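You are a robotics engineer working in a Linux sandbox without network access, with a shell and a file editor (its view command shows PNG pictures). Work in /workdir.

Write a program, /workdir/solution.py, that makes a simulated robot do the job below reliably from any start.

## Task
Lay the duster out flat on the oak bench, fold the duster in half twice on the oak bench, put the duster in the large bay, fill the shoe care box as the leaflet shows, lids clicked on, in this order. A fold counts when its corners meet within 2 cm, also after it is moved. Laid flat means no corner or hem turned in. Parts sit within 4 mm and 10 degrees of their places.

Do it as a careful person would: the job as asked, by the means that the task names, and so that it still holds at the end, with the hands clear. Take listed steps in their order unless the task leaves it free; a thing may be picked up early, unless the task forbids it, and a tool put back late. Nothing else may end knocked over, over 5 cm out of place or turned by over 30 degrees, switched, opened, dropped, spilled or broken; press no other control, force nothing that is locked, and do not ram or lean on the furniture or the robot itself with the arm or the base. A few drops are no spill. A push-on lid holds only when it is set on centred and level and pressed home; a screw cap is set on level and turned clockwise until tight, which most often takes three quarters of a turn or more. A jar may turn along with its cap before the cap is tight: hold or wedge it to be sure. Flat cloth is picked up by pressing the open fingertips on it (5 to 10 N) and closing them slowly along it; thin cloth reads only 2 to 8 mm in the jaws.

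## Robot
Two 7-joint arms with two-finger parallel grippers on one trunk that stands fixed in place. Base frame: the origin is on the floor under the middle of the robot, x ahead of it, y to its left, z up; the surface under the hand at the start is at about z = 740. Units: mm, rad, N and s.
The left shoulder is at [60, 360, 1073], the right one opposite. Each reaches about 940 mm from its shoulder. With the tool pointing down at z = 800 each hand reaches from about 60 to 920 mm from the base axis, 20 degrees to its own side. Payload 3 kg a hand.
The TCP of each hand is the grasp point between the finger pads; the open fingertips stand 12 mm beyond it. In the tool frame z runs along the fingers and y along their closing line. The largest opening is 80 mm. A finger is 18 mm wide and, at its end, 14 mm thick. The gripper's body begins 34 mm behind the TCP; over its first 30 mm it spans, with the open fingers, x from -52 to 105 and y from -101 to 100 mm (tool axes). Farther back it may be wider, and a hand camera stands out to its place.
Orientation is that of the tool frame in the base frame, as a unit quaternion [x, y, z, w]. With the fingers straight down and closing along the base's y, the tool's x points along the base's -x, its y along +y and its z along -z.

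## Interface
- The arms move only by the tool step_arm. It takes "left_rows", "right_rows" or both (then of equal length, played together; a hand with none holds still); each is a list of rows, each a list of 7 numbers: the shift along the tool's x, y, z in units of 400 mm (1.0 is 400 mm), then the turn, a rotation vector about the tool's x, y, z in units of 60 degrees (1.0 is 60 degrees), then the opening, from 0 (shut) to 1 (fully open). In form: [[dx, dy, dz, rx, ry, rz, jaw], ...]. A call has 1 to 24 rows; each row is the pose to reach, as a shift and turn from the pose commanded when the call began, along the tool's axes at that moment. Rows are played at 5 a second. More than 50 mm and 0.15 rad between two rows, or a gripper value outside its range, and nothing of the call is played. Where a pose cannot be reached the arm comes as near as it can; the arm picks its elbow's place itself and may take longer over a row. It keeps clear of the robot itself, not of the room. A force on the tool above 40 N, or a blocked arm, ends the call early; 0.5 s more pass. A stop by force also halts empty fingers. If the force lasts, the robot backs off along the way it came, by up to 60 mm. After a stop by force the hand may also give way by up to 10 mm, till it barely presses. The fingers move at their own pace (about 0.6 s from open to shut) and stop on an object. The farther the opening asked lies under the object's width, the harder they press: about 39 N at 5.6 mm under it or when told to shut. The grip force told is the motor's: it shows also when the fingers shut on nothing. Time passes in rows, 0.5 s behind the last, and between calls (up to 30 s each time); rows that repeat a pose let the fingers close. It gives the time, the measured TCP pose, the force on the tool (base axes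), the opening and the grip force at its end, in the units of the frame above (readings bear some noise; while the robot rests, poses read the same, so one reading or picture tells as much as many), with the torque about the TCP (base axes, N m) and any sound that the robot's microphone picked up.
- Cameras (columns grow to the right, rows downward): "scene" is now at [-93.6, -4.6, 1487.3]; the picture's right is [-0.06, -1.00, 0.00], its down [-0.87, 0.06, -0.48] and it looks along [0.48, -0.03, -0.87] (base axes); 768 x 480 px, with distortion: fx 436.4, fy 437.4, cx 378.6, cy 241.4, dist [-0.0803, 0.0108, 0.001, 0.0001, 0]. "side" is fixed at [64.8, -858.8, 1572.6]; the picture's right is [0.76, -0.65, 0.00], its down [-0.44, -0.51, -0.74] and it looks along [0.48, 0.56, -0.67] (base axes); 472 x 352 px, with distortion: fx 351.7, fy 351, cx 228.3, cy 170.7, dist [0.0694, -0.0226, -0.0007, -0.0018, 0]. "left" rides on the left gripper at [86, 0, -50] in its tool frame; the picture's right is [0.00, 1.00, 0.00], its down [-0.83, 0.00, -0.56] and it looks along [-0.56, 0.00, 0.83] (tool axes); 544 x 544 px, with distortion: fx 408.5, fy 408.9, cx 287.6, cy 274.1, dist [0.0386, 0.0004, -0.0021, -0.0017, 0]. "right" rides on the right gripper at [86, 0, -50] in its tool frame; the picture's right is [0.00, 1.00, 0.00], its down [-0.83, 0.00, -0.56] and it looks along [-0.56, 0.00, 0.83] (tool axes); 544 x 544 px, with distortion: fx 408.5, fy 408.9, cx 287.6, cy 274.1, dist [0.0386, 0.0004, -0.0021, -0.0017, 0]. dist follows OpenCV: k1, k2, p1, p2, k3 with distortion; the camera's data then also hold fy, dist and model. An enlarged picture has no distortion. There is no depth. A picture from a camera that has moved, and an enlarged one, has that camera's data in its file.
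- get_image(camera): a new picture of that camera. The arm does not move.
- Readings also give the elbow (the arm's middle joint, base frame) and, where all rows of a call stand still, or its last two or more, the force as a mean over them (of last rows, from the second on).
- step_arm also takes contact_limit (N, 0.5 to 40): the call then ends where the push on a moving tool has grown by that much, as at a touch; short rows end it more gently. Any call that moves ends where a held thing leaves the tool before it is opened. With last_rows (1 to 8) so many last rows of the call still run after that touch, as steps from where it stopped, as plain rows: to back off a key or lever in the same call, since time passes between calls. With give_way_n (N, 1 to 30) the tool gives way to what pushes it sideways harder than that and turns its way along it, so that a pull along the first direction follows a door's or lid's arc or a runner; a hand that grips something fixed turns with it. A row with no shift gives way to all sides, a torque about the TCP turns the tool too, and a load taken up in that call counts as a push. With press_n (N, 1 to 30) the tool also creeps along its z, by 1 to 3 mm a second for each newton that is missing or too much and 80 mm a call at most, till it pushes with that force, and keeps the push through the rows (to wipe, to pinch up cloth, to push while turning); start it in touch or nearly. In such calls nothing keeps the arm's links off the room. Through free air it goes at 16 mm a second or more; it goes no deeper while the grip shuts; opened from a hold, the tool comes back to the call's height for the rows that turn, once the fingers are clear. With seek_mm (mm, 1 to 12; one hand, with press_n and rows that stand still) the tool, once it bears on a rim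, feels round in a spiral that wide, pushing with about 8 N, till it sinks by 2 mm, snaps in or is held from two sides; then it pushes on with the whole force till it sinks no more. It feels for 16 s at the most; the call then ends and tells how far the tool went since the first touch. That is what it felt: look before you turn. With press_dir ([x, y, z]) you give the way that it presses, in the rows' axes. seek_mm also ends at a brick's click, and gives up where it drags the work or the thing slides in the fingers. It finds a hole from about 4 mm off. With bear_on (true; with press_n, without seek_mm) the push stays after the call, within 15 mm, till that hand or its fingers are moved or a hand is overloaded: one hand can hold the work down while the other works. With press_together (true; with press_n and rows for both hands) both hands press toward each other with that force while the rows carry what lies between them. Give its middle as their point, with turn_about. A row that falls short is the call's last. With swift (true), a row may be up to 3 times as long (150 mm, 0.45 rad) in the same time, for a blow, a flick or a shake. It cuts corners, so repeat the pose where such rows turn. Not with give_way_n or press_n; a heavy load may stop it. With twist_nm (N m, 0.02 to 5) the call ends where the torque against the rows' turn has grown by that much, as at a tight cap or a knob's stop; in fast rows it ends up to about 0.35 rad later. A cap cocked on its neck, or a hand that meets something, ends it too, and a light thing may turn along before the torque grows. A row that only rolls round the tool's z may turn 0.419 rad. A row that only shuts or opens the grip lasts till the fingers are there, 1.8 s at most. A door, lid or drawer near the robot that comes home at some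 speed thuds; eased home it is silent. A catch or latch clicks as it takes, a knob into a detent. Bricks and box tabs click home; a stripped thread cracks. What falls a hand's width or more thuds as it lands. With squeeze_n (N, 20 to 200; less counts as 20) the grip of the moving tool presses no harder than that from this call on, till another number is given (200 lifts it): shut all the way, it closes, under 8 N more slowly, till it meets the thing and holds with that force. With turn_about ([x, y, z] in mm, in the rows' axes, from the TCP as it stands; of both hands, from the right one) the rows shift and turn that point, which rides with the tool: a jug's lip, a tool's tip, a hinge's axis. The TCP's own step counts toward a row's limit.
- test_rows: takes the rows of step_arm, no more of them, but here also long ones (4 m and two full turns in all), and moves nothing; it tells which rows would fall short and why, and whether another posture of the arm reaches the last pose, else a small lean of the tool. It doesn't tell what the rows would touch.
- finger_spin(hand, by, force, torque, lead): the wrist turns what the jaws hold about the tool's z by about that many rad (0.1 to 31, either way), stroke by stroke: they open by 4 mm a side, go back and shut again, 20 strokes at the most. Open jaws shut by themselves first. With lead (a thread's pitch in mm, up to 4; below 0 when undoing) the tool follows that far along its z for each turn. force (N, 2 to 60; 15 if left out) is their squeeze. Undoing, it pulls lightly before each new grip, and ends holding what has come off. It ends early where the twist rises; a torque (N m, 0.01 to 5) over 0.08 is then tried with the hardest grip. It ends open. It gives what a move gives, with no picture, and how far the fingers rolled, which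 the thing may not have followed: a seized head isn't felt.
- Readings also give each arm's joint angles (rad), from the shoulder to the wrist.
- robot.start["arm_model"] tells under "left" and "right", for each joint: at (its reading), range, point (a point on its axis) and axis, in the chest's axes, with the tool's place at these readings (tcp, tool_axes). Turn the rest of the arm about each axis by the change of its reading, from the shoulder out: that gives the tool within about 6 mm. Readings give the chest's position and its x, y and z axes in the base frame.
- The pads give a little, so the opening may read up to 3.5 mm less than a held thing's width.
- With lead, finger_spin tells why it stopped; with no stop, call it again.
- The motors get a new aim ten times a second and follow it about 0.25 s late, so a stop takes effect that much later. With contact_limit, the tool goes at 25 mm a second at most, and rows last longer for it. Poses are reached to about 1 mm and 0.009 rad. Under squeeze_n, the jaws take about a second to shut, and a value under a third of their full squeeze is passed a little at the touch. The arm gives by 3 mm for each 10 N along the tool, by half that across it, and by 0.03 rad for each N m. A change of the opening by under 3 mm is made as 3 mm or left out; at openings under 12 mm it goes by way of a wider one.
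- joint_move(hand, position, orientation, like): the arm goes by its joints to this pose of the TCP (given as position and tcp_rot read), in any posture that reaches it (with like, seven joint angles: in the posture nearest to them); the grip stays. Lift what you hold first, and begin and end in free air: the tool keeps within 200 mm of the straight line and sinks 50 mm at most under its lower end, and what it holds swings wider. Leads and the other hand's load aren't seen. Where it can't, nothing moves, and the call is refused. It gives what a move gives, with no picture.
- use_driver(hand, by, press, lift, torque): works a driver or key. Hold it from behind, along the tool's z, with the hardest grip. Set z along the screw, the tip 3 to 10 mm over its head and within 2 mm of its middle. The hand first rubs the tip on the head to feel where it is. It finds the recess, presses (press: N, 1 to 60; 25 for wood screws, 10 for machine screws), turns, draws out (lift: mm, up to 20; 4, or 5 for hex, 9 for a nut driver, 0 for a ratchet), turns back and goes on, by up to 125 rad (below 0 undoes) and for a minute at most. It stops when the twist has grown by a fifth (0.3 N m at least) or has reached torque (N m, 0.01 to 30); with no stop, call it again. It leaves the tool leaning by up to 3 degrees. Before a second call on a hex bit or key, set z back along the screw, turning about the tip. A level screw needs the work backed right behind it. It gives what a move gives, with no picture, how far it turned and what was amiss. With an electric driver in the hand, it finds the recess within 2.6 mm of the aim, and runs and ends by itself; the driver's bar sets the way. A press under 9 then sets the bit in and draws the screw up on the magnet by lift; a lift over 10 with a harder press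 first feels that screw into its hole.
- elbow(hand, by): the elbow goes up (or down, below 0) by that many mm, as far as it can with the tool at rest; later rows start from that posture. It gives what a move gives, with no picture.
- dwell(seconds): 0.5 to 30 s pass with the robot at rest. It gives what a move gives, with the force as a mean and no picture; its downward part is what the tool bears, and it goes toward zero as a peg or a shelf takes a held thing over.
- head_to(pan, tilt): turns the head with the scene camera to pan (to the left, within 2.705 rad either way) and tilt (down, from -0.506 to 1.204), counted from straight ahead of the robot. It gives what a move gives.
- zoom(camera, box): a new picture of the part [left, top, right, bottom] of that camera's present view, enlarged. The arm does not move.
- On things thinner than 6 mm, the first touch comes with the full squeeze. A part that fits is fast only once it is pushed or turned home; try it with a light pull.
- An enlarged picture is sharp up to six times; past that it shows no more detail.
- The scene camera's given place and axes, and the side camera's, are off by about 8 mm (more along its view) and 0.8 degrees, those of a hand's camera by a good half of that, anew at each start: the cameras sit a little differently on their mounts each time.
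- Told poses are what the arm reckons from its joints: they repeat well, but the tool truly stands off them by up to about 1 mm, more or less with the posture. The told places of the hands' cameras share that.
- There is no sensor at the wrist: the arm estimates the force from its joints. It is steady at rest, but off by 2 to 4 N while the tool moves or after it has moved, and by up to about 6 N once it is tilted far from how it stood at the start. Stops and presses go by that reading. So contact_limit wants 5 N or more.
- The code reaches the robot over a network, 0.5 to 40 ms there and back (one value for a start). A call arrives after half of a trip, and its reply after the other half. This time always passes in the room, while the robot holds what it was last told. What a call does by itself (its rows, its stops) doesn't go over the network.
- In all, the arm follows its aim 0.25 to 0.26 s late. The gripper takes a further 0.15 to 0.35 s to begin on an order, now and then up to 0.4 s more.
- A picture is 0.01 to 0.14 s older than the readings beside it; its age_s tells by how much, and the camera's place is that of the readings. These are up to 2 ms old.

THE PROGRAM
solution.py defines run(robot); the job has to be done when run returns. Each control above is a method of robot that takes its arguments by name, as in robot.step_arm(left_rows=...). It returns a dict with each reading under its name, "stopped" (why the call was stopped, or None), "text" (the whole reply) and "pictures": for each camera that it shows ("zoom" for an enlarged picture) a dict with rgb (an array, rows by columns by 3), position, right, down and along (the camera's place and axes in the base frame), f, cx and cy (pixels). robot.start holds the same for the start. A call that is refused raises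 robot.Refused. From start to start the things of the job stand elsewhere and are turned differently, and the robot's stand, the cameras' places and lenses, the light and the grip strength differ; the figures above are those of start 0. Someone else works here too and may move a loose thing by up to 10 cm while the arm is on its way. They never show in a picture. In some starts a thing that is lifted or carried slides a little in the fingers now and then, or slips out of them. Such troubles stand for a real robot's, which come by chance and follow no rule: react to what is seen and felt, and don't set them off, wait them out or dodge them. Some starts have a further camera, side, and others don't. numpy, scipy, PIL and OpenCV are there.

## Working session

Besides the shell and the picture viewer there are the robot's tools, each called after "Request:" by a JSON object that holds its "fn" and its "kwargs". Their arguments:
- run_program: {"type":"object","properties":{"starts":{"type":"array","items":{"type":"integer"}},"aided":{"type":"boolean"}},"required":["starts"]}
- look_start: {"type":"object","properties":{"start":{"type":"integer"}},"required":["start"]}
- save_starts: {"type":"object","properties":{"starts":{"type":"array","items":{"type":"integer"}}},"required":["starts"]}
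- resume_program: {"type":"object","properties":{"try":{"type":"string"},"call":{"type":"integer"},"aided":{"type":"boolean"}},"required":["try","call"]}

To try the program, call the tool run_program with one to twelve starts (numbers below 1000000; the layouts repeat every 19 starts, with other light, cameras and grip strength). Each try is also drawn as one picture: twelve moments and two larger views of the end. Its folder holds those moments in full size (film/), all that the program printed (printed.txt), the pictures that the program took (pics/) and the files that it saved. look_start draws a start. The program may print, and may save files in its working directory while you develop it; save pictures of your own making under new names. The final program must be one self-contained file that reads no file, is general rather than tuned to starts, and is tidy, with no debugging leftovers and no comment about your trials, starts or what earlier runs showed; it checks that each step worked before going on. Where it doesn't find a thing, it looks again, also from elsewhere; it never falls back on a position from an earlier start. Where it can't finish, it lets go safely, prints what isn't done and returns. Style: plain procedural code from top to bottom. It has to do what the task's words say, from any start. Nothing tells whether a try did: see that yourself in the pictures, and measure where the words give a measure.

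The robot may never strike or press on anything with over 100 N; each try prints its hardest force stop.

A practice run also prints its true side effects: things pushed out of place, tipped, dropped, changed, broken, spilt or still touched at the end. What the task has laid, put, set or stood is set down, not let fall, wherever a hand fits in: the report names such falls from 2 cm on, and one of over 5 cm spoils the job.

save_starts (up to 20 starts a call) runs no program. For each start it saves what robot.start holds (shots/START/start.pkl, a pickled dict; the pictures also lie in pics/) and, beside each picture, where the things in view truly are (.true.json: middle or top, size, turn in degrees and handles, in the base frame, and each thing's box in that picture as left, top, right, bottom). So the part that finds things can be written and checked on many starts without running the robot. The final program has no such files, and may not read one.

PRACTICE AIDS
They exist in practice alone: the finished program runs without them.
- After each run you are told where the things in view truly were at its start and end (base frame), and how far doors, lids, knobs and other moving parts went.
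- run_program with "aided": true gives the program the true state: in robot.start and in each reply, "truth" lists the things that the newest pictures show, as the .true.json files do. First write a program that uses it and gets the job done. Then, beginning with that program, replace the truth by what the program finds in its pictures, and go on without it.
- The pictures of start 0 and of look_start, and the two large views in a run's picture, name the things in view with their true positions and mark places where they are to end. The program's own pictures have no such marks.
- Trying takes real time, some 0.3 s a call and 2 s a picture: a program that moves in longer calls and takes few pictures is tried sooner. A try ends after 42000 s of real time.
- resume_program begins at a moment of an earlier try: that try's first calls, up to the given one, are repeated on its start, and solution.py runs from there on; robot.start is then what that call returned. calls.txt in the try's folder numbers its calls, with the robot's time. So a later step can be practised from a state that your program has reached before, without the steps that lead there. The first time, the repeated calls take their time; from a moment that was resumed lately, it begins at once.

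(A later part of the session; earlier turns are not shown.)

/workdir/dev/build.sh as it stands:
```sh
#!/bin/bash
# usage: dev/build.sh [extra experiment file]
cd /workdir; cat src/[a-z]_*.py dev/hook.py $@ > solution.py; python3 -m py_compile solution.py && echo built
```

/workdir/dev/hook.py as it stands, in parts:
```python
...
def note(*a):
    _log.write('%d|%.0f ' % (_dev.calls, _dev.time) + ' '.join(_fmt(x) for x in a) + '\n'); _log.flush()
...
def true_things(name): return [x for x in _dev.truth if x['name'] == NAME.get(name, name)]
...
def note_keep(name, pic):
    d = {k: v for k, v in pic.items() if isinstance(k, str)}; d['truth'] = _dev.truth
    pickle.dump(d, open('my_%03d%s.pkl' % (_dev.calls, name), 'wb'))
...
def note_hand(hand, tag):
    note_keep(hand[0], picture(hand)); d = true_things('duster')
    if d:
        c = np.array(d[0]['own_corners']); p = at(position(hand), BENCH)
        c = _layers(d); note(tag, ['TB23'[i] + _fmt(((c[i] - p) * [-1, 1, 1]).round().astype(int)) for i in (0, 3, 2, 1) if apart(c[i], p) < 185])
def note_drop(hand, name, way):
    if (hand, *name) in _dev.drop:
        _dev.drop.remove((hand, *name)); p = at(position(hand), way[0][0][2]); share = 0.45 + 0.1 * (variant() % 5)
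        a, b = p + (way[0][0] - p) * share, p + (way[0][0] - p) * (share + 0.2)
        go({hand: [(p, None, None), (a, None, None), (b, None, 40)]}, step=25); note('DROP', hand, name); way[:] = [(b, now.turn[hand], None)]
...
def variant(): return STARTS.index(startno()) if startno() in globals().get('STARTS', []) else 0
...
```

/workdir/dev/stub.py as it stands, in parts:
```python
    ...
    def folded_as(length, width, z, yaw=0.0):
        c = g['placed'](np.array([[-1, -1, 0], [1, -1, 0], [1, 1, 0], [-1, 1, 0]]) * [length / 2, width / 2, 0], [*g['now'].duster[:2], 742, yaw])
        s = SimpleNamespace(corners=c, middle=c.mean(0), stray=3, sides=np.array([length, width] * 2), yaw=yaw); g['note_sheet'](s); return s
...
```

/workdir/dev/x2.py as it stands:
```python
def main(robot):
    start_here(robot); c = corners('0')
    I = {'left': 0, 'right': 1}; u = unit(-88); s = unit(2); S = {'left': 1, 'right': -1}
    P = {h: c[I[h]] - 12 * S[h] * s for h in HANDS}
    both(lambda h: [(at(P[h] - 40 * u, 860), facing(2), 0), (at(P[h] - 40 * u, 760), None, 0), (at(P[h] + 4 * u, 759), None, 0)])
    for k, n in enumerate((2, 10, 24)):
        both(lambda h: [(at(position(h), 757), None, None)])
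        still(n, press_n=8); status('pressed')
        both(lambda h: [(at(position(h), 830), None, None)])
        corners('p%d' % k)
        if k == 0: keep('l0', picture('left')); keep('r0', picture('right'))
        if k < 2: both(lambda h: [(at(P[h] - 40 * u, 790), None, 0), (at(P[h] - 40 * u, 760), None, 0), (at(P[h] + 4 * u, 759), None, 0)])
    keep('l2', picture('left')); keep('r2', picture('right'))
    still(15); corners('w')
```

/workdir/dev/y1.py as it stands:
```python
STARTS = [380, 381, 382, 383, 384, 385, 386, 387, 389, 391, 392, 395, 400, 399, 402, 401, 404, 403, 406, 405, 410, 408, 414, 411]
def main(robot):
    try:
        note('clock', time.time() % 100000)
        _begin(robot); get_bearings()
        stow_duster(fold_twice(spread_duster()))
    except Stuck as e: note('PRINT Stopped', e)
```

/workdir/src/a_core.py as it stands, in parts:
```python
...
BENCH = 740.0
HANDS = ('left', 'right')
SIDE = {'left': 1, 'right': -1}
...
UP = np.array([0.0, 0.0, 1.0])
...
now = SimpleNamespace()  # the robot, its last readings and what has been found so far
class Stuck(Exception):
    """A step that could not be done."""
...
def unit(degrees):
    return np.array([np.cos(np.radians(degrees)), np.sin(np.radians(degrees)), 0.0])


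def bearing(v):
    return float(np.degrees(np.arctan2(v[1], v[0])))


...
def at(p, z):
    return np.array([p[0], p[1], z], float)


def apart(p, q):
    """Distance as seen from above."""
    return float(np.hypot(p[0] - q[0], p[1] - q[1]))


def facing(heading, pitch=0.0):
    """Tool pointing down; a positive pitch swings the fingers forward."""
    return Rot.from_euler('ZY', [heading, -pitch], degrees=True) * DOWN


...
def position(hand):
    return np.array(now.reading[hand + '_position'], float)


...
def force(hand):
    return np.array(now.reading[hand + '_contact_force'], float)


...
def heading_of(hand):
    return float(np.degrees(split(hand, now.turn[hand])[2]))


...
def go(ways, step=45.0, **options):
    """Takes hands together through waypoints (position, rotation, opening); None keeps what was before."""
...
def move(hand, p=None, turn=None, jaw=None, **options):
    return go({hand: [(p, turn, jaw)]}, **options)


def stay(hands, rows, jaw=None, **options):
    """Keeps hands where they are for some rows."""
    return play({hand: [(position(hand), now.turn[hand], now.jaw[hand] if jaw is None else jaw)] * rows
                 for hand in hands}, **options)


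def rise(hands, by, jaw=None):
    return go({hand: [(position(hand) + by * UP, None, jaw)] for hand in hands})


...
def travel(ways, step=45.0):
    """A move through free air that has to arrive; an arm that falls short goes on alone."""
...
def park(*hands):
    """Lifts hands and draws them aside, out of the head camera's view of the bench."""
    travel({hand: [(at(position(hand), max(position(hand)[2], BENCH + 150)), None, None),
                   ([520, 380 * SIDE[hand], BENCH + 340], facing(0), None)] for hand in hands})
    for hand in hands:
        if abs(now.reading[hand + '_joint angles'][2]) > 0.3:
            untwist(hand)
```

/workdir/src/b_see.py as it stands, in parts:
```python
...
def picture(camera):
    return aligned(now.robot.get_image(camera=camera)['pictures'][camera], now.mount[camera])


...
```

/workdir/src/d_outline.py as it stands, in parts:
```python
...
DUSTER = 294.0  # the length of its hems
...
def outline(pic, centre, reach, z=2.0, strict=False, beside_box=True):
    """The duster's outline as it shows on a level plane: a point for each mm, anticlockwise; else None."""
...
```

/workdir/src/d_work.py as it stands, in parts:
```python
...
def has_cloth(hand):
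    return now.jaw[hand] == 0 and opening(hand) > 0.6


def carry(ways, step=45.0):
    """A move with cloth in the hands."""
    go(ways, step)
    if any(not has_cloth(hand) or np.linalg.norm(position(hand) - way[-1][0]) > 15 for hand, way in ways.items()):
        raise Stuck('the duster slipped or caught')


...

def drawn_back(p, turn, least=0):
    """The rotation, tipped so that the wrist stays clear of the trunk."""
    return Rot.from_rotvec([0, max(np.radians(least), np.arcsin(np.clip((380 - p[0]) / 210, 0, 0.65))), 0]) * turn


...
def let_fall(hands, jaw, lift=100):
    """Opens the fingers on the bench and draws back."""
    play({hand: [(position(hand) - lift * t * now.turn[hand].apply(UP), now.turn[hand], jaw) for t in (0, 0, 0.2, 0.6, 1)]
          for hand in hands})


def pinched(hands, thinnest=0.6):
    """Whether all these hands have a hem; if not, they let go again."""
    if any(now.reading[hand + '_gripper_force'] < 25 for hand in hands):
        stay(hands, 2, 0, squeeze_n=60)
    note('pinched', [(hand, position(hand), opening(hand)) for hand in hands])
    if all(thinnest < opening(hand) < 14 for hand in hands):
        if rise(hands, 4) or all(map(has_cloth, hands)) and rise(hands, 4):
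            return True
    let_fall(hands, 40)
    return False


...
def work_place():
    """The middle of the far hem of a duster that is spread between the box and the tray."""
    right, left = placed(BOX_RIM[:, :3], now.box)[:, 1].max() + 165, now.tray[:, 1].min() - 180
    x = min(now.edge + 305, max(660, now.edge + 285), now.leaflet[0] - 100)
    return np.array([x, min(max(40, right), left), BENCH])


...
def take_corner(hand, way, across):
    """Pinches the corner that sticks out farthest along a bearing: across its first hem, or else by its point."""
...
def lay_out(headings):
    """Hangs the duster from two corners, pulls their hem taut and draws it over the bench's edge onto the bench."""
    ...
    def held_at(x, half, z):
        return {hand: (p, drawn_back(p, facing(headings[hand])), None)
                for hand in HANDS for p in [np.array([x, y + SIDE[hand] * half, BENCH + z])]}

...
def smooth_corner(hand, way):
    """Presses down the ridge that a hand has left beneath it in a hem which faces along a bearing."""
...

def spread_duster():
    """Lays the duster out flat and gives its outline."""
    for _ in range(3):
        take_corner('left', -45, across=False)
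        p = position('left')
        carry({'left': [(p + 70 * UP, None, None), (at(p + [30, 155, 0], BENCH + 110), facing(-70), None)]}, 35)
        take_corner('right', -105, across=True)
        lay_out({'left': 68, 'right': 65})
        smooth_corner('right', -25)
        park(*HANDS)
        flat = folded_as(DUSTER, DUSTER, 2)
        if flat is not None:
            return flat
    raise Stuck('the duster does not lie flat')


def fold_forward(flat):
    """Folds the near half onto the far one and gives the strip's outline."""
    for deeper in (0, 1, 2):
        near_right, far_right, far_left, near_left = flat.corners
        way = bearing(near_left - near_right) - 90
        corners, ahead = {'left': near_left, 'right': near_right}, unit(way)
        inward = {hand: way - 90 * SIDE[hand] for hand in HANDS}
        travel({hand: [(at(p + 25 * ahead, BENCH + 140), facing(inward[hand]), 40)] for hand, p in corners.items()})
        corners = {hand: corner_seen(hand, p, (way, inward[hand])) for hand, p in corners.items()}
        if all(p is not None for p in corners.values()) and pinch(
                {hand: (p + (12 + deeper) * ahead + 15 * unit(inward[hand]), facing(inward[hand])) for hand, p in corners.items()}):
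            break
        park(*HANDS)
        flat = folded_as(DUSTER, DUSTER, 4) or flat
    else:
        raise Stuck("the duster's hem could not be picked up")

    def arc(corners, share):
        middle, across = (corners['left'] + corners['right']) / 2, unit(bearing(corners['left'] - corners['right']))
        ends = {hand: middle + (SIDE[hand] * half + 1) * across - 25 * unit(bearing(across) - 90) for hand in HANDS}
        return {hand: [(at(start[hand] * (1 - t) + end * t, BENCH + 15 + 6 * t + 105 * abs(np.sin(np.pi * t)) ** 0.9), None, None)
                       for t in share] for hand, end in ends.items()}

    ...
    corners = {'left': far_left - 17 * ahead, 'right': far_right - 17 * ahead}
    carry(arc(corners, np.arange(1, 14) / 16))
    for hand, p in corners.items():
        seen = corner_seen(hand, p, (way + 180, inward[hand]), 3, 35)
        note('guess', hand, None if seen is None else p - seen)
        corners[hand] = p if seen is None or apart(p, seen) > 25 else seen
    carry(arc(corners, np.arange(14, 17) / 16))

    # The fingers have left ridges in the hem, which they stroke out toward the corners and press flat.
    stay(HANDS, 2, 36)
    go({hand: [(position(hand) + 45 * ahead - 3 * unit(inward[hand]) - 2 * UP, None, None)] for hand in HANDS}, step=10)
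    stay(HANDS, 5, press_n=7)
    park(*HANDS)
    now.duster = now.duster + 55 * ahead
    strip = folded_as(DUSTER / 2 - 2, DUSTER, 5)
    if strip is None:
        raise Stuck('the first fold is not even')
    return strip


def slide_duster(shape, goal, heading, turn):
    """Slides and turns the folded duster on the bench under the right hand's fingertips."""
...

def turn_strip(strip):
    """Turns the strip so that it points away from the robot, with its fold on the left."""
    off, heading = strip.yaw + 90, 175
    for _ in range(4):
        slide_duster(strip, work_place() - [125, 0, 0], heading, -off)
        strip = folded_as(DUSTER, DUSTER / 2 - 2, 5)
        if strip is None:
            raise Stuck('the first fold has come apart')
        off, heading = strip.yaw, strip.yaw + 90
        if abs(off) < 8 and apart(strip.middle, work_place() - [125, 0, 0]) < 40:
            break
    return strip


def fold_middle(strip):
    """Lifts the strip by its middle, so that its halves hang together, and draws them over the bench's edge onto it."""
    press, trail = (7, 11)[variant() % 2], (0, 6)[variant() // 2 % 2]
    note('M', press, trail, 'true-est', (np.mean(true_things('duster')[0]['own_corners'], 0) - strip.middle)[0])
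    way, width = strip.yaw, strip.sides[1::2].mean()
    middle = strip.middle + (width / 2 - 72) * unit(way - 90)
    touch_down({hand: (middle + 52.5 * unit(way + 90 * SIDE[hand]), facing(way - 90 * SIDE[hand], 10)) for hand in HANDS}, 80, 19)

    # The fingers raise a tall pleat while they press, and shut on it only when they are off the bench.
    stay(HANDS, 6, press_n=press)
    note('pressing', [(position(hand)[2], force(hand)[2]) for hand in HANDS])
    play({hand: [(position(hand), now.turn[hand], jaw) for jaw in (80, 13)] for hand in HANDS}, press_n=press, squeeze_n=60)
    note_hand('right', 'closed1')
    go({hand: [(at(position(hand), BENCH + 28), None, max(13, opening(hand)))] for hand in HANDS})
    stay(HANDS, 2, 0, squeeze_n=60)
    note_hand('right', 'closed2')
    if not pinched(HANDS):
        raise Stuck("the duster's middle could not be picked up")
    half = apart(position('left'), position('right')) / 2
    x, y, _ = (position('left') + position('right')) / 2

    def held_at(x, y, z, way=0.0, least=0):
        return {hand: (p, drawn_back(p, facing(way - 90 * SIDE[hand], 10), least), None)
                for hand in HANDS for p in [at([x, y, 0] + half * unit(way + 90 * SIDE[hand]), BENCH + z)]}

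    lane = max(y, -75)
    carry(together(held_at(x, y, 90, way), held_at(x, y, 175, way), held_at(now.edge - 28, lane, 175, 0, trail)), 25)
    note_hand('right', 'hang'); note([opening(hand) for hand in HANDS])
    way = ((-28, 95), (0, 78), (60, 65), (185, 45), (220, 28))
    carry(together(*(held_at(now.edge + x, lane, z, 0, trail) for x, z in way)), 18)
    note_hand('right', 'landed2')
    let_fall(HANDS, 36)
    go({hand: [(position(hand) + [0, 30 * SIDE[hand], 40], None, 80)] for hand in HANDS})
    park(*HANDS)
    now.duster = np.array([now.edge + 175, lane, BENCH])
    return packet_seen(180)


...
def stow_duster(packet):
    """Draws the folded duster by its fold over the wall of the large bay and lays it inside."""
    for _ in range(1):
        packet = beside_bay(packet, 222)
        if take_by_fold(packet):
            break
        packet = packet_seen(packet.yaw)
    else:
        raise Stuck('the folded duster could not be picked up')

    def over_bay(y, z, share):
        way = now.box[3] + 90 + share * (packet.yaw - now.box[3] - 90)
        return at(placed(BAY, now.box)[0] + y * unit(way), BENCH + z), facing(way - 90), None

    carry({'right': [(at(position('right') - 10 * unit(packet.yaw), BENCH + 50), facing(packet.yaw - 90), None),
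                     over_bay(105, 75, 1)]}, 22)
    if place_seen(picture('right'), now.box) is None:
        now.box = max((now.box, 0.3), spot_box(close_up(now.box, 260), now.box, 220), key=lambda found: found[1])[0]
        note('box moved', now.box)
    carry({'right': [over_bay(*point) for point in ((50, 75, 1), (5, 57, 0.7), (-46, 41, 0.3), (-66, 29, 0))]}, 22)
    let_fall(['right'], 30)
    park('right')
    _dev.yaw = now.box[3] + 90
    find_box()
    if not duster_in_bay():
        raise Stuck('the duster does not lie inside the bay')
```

```bash
cd /workdir; python3 - <<'E'
import re
s = open('src/d_work.py').read()

# spread: retry after a slip
old = s[s.index('def spread_duster():'):s.index('def fold_forward(flat):')]
new = '''def spread_duster():
    """Lays the duster out flat and gives its outline."""
    for _ in range(4):
        try:
            take_corner('left', -45, across=False)
            p = position('left')
            carry({'left': [(p + 70 * UP, None, None), (at(p + [30, 155, 0], BENCH + 110), facing(-70), None)]}, 35)
            take_corner('right', -105, across=True)
            lay_out({'left': 68, 'right': 65})
            smooth_corner('right', -25)
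        except Stuck as trouble:
            note('trouble', trouble)
            leave_cloth()
        park(*HANDS)
        flat = folded_as(DUSTER, DUSTER, 2)
        if flat is not None:
            return flat
    raise Stuck('the duster does not lie flat')


def stroke_out(hand, other, p, way):
    """Strokes the curl that a grip at p has left in the hem flat toward a bearing, while the other hand pins both layers."""
    ahead, inward = unit(way), way - 90 * SIDE[hand]
    pin = p + 116 * unit(inward) - 55 * ahead
    travel({other: [(at(position(other), BENCH + 65), None, None), (at(pin, BENCH + 65), facing(inward + 180, 10), 60)]})
    move(other, at(pin, BENCH + 18), step=25)
    stay([other], 4, press_n=8, bear_on=True)
    note('pin', other, position(other)[2], force(other)[2])
    if position(hand)[2] > BENCH + 40:
        go({hand: [(at(p - 2 * ahead, BENCH + 65), facing(inward), 36), (at(p - 2 * ahead, BENCH + 20), None, None)]}, step=30)
    stay([hand], 2 if has_cloth(hand) else 1, 36)
    move(hand, at(p + 54 * ahead - 3 * unit(inward), BENCH + 18), step=10)
    note_fold('wiped', hand, p)
    stay([hand], 4, press_n=7)
    rise([other], 45)


'''
s = s.replace(old, new)

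s = s.replace("+ 1) * across - 25 * unit(bearing(across) - 90)", "+ 1) * across - 34 * unit(bearing(across) - 90)")
old = s[s.index("    # The fingers have left ridges in the hem, which they stroke"):s.index("    now.duster = now.duster + 55 * ahead")]
new = '''    grips = {hand: position(hand) for hand in HANDS}
    note_fold('arc', 'left', grips['left']); note_fold('arc', 'right', grips['right'])
    stay(HANDS if variant() % 2 else ['right'], 2, 36)
    go({hand: [(grips[hand] + (28 if variant() % 2 else 0.1) * ahead - UP, None, None)] for hand in HANDS}, step=10)
    note_fold('open', 'left', grips['left']); note_fold('open', 'right', grips['right'])
    stroke_out('left', 'right', grips['left'], way)
    stroke_out('right', 'left', grips['right'], way)
    park(*HANDS)
'''
s = s.replace(old, new)

s = s.replace('''def pinched(hands, thinnest=0.6):''', '''def leave_cloth():
    """Lowers what the hands still hold of the duster onto the bench and lets go."""
    for hand in filter(has_cloth, HANDS):
        p = position(hand)
        move(hand, [max(p[0], now.edge + 200), p[1], p[2]], now.turn[hand], step=25)
        move(hand, at(position(hand), BENCH + 30), facing(heading_of(hand)), step=25)
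    let_fall(HANDS, 40)


def pinched(hands, thinnest=0.6):''')

old = s[s.index('def turn_strip(strip):'):s.index('def fold_middle(strip):')]
new = '''def turn_strip(strip):
    """Turns the strip so that it points away from the robot, with its fold on the left, where both hands have room."""
    off, heading, goal = strip.yaw + 90, 175, work_place() - [125, 0, 0]
    for _ in range(4):
        slide_duster(strip, goal, heading, -off)
        strip = folded_as(DUSTER, DUSTER / 2 - 2, 5)
        if strip is None:
            raise Stuck('the first fold has come apart')
        off, heading, goal[1] = strip.yaw, strip.yaw + 90, max(goal[1], -75)
        if abs(off) < 8 and abs(strip.middle[0] - goal[0]) < 40 and abs(strip.middle[1] - goal[1]) < 15 + 25 * (goal[1] > -50):
            break
    return strip


'''
s = s.replace(old, new)
s = s.replace("press, trail = (7, 11)[variant() % 2], (0, 6)[variant() // 2 % 2]\n    note('M', press, trail,", "note('M',")
s = s.replace("press_n=press", "press_n=8").replace("lane, 175, 0, trail)", "lane, 175)").replace("lane, z, 0, trail)", "lane, z)")
s = s.replace("def held_at(x, y, z, way=0.0, least=0):", "def held_at(x, y, z, way=0.0):").replace("10), least), None)", "10)), None)")
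s = s.replace("def drawn_back(p, turn, least=0):", "def drawn_back(p, turn):").replace("max(np.radians(least), np.arcsin(np.clip((380 - p[0]) / 210, 0, 0.65)))", "np.arcsin(np.clip((380 - p[0]) / 210, 0, 0.65))")
s = s.replace("    note_hand('right', 'closed1')\n", "").replace("    note_hand('right', 'closed2')\n", "").replace("    note_hand('right', 'landed2')\n", "")
s = s.replace("for _ in range(1):", "for _ in range(3):")
open('src/d_work.py', 'w').write(s)

h = open('dev/hook.py').read()
h = h.replace("def note_drop(", '''def note_fold(tag, hand, p):
    note_keep(hand[0], picture(hand)); d = true_things('duster')
    if d:
        c = np.array(d[0]['own_corners']); i, j = (1, 0) if hand == 'left' else (2, 3)
        note('F', tag, hand, 'top', (c[i] - at(p, BENCH)).round().astype(int), 'bottom', (c[j] - at(p, BENCH)).round().astype(int))
def note_drop(''')
open('dev/hook.py', 'w').write(h)
E
sed -i 's/^STARTS = .*/STARTS = [418, 419, 420, 421, 422, 423, 424, 425, 427, 429, 430, 433]/' dev/y1.py; dev/build.sh dev/y1.py; cat dev/stub.py | head -30; N=8 P=0.0 timeout 500 python3 dev/stub.py 049_start133 418 419 2>&1 | tail -20
```

```text
built
"""kinematic mock with the perception stubbed out: catches python errors and row-limit violations"""
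exec(open('/workdir/dev/replay.py').read().split("os.makedirs('/tmp/mockrun'")[0])
from types import SimpleNamespace
os.makedirs('/tmp/mockrun', exist_ok=True); os.chdir('/tmp/mockrun')
for start in sys.argv[2:]:
    os.environ['MOCK'] = start; m = Replay(sys.argv[1]); g = {}; exec(open('/workdir/solution.py').read(), g)
    rng = np.random.default_rng(int(start)); P = float(os.environ.get('P', 0)); bad = lambda: rng.random() < P
    def folded_as(length, width, z, yaw=0.0):
        c = g['placed'](np.array([[-1, -1, 0], [1, -1, 0], [1, 1, 0], [-1, 1, 0]]) * [length / 2, width / 2, 0], [*g['now'].duster[:2], 742, yaw])
        s = SimpleNamespace(corners=c, middle=c.mean(0), stray=3, sides=np.array([length, width] * 2), yaw=yaw); g['note_sheet'](s); return s
    g['folded_as'] = folded_as; g['corner_seen'] = lambda hand, p, *a: None if bad() else np.array(p); g['hem'] = lambda rim, p, way, *a: None if bad() else (p, g['unit'](way))
    def after(name, result):
        real = g[name]
        def f(*a, **k):
            try: r = real(*a, **k)
            except g['Stuck']: r = None
            return result(r, *a)
        g[name] = f
    after('outline', lambda r, *a: np.zeros((5, 3)) if r is None and len(a) > 3 and a[3] == 8 else r)
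    after('part_seen', lambda r, pic, kind, pose, *a: None if bad() else np.array(pose, float))
    after('place_seen', lambda r, pic, pose: None if bad() else np.array(pose, float))
    after('duster_in_bay', lambda r: True)
    g['find_box'] = g['look_at_bench'] = lambda: None; g['find_part'] = lambda name: 'dauber' in name[0] and abs(g['now'].parts[name][1]) < 200 and g['now'].parts.update({('fallen dauber', name[1]): np.r_[g['now'].parts.pop(name)[:2], 766, 200]})
    g['holds'] = lambda hand, kind: g['now'].jaw[hand] == 0 and not bad()
    rep = m.rep; m.rep = lambda *a: dict(rep(*a), text='snap' if g['now'].jaw['right'] == 0 and m.st['right_position'][2] < 780 and len(g['now'].stowed) in (3, 4, 5) and not bad() else '')
    g['run'](m); print(start, 'ok', round(m.st['time'], 1), g['_dev'].calls)
    print(''.join(l[:200].rstrip('\n') + '\n' for l in open('log.txt').readlines()[-int(os.environ.get('N', 12)):]))
418 ok 155.7 125
99|118 [2.5,2.5]
103|128 OPEN 0.27 [[504,-127,757],[449,-74,741],[364,-21,741],[402,-136,746]] [[147,149,147,149],3,180]
106|134 slide from 763.0 0.00 -95.7
109|141 OPEN 0.27 [[504,-127,757],[449,-74,741],[364,-21,741],[402,-136,746]] [[147,149,147,149],3,84]
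111|143 spine [0.00,0.00,0.00] 0.00
114|145 pinched [[right,[504.2,-251.6,760.0],2.5]]
117|148 place 118 score 0.36 moved [-0.50,0.06,0.00,-0.12] true-est [0.07,1.4]
125|156 END real 21.6

419 ok 155.3 125
99|118 [2.5,2.5]
103|128 OPEN 0.27 [[504,-127,757],[449,-74,741],[364,-21,741],[402,-136,746]] [[147,149,147,149],3,180]
106|133 slide from 763.0 0.00 -95.7
109|141 OPEN 0.27 [[504,-127,757],[449,-74,741],[364,-21,741],[402,-136,746]] [[147,149,147,149],3,84]
111|142 spine [0.00,0.00,0.00] 0.00
114|145 pinched [[right,[504.2,-251.6,760.0],2.5]]
117|147 place 118 score 0.36 moved [-0.50,0.06,0.00,-0.12] true-est [0.07,1.4]
125|155 END real 18.6
```

```bash
cd /workdir; python3 - <<'E'
s = open('src/d_work.py').read()
old = s[s.index("    travel({other: [(at(position(other), BENCH + 65)"):s.index("    move(hand, at(p + 54 * ahead")]
new = '''    ways = {other: [(at(position(other), BENCH + 65), None, None), (at(pin, BENCH + 65), facing(inward + 180, 10), 60)]}
    if apart(position(hand), p) > 60:
        ways[hand] = [(at(position(hand), BENCH + 65), None, None), (at(p - 2 * ahead, BENCH + 65), facing(inward), 36)]
    travel(ways)
    go({one: [(at(way[-1][0], BENCH + 19), None, None)] for one, way in ways.items()}, step=25)
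    stay([other], 4, press_n=8, bear_on=True)
    note('pin', other, position(other)[2], force(other)[2])
    stay([hand], 2 if has_cloth(hand) else 1, 36)
'''
s = s.replace(old, new).replace("    rise([other], 45)\n", "")
open('src/d_work.py', 'w').write(s)
E
sed -n '/^def stroke_out/,/^def fold_forward/p' src/d_work.py; dev/build.sh dev/y1.py;  N=3 P=0.0 timeout 500 python3 dev/stub.py 049_start133 419 2>&1 | tail -5
```

```text
def stroke_out(hand, other, p, way):
    """Strokes the curl that a grip at p has left in the hem flat toward a bearing, while the other hand pins both layers."""
    ahead, inward = unit(way), way - 90 * SIDE[hand]
    pin = p + 116 * unit(inward) - 55 * ahead
    ways = {other: [(at(position(other), BENCH + 65), None, None), (at(pin, BENCH + 65), facing(inward + 180, 10), 60)]}
    if apart(position(hand), p) > 60:
        ways[hand] = [(at(position(hand), BENCH + 65), None, None), (at(p - 2 * ahead, BENCH + 65), facing(inward), 36)]
    travel(ways)
    go({one: [(at(way[-1][0], BENCH + 19), None, None)] for one, way in ways.items()}, step=25)
    stay([other], 4, press_n=8, bear_on=True)
    note('pin', other, position(other)[2], force(other)[2])
    stay([hand], 2 if has_cloth(hand) else 1, 36)
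    move(hand, at(p + 54 * ahead - 3 * unit(inward), BENCH + 18), step=10)
    note_fold('wiped', hand, p)
    stay([hand], 4, press_n=7)


def fold_forward(flat):
built
419 ok 151.4 122
111|141 pinched [[right,[504.2,-251.6,760.0],2.5]]
114|143 place 118 score 0.36 moved [-0.50,0.06,0.00,-0.12] true-est [0.07,1.4]
122|151 END real 20.2
```

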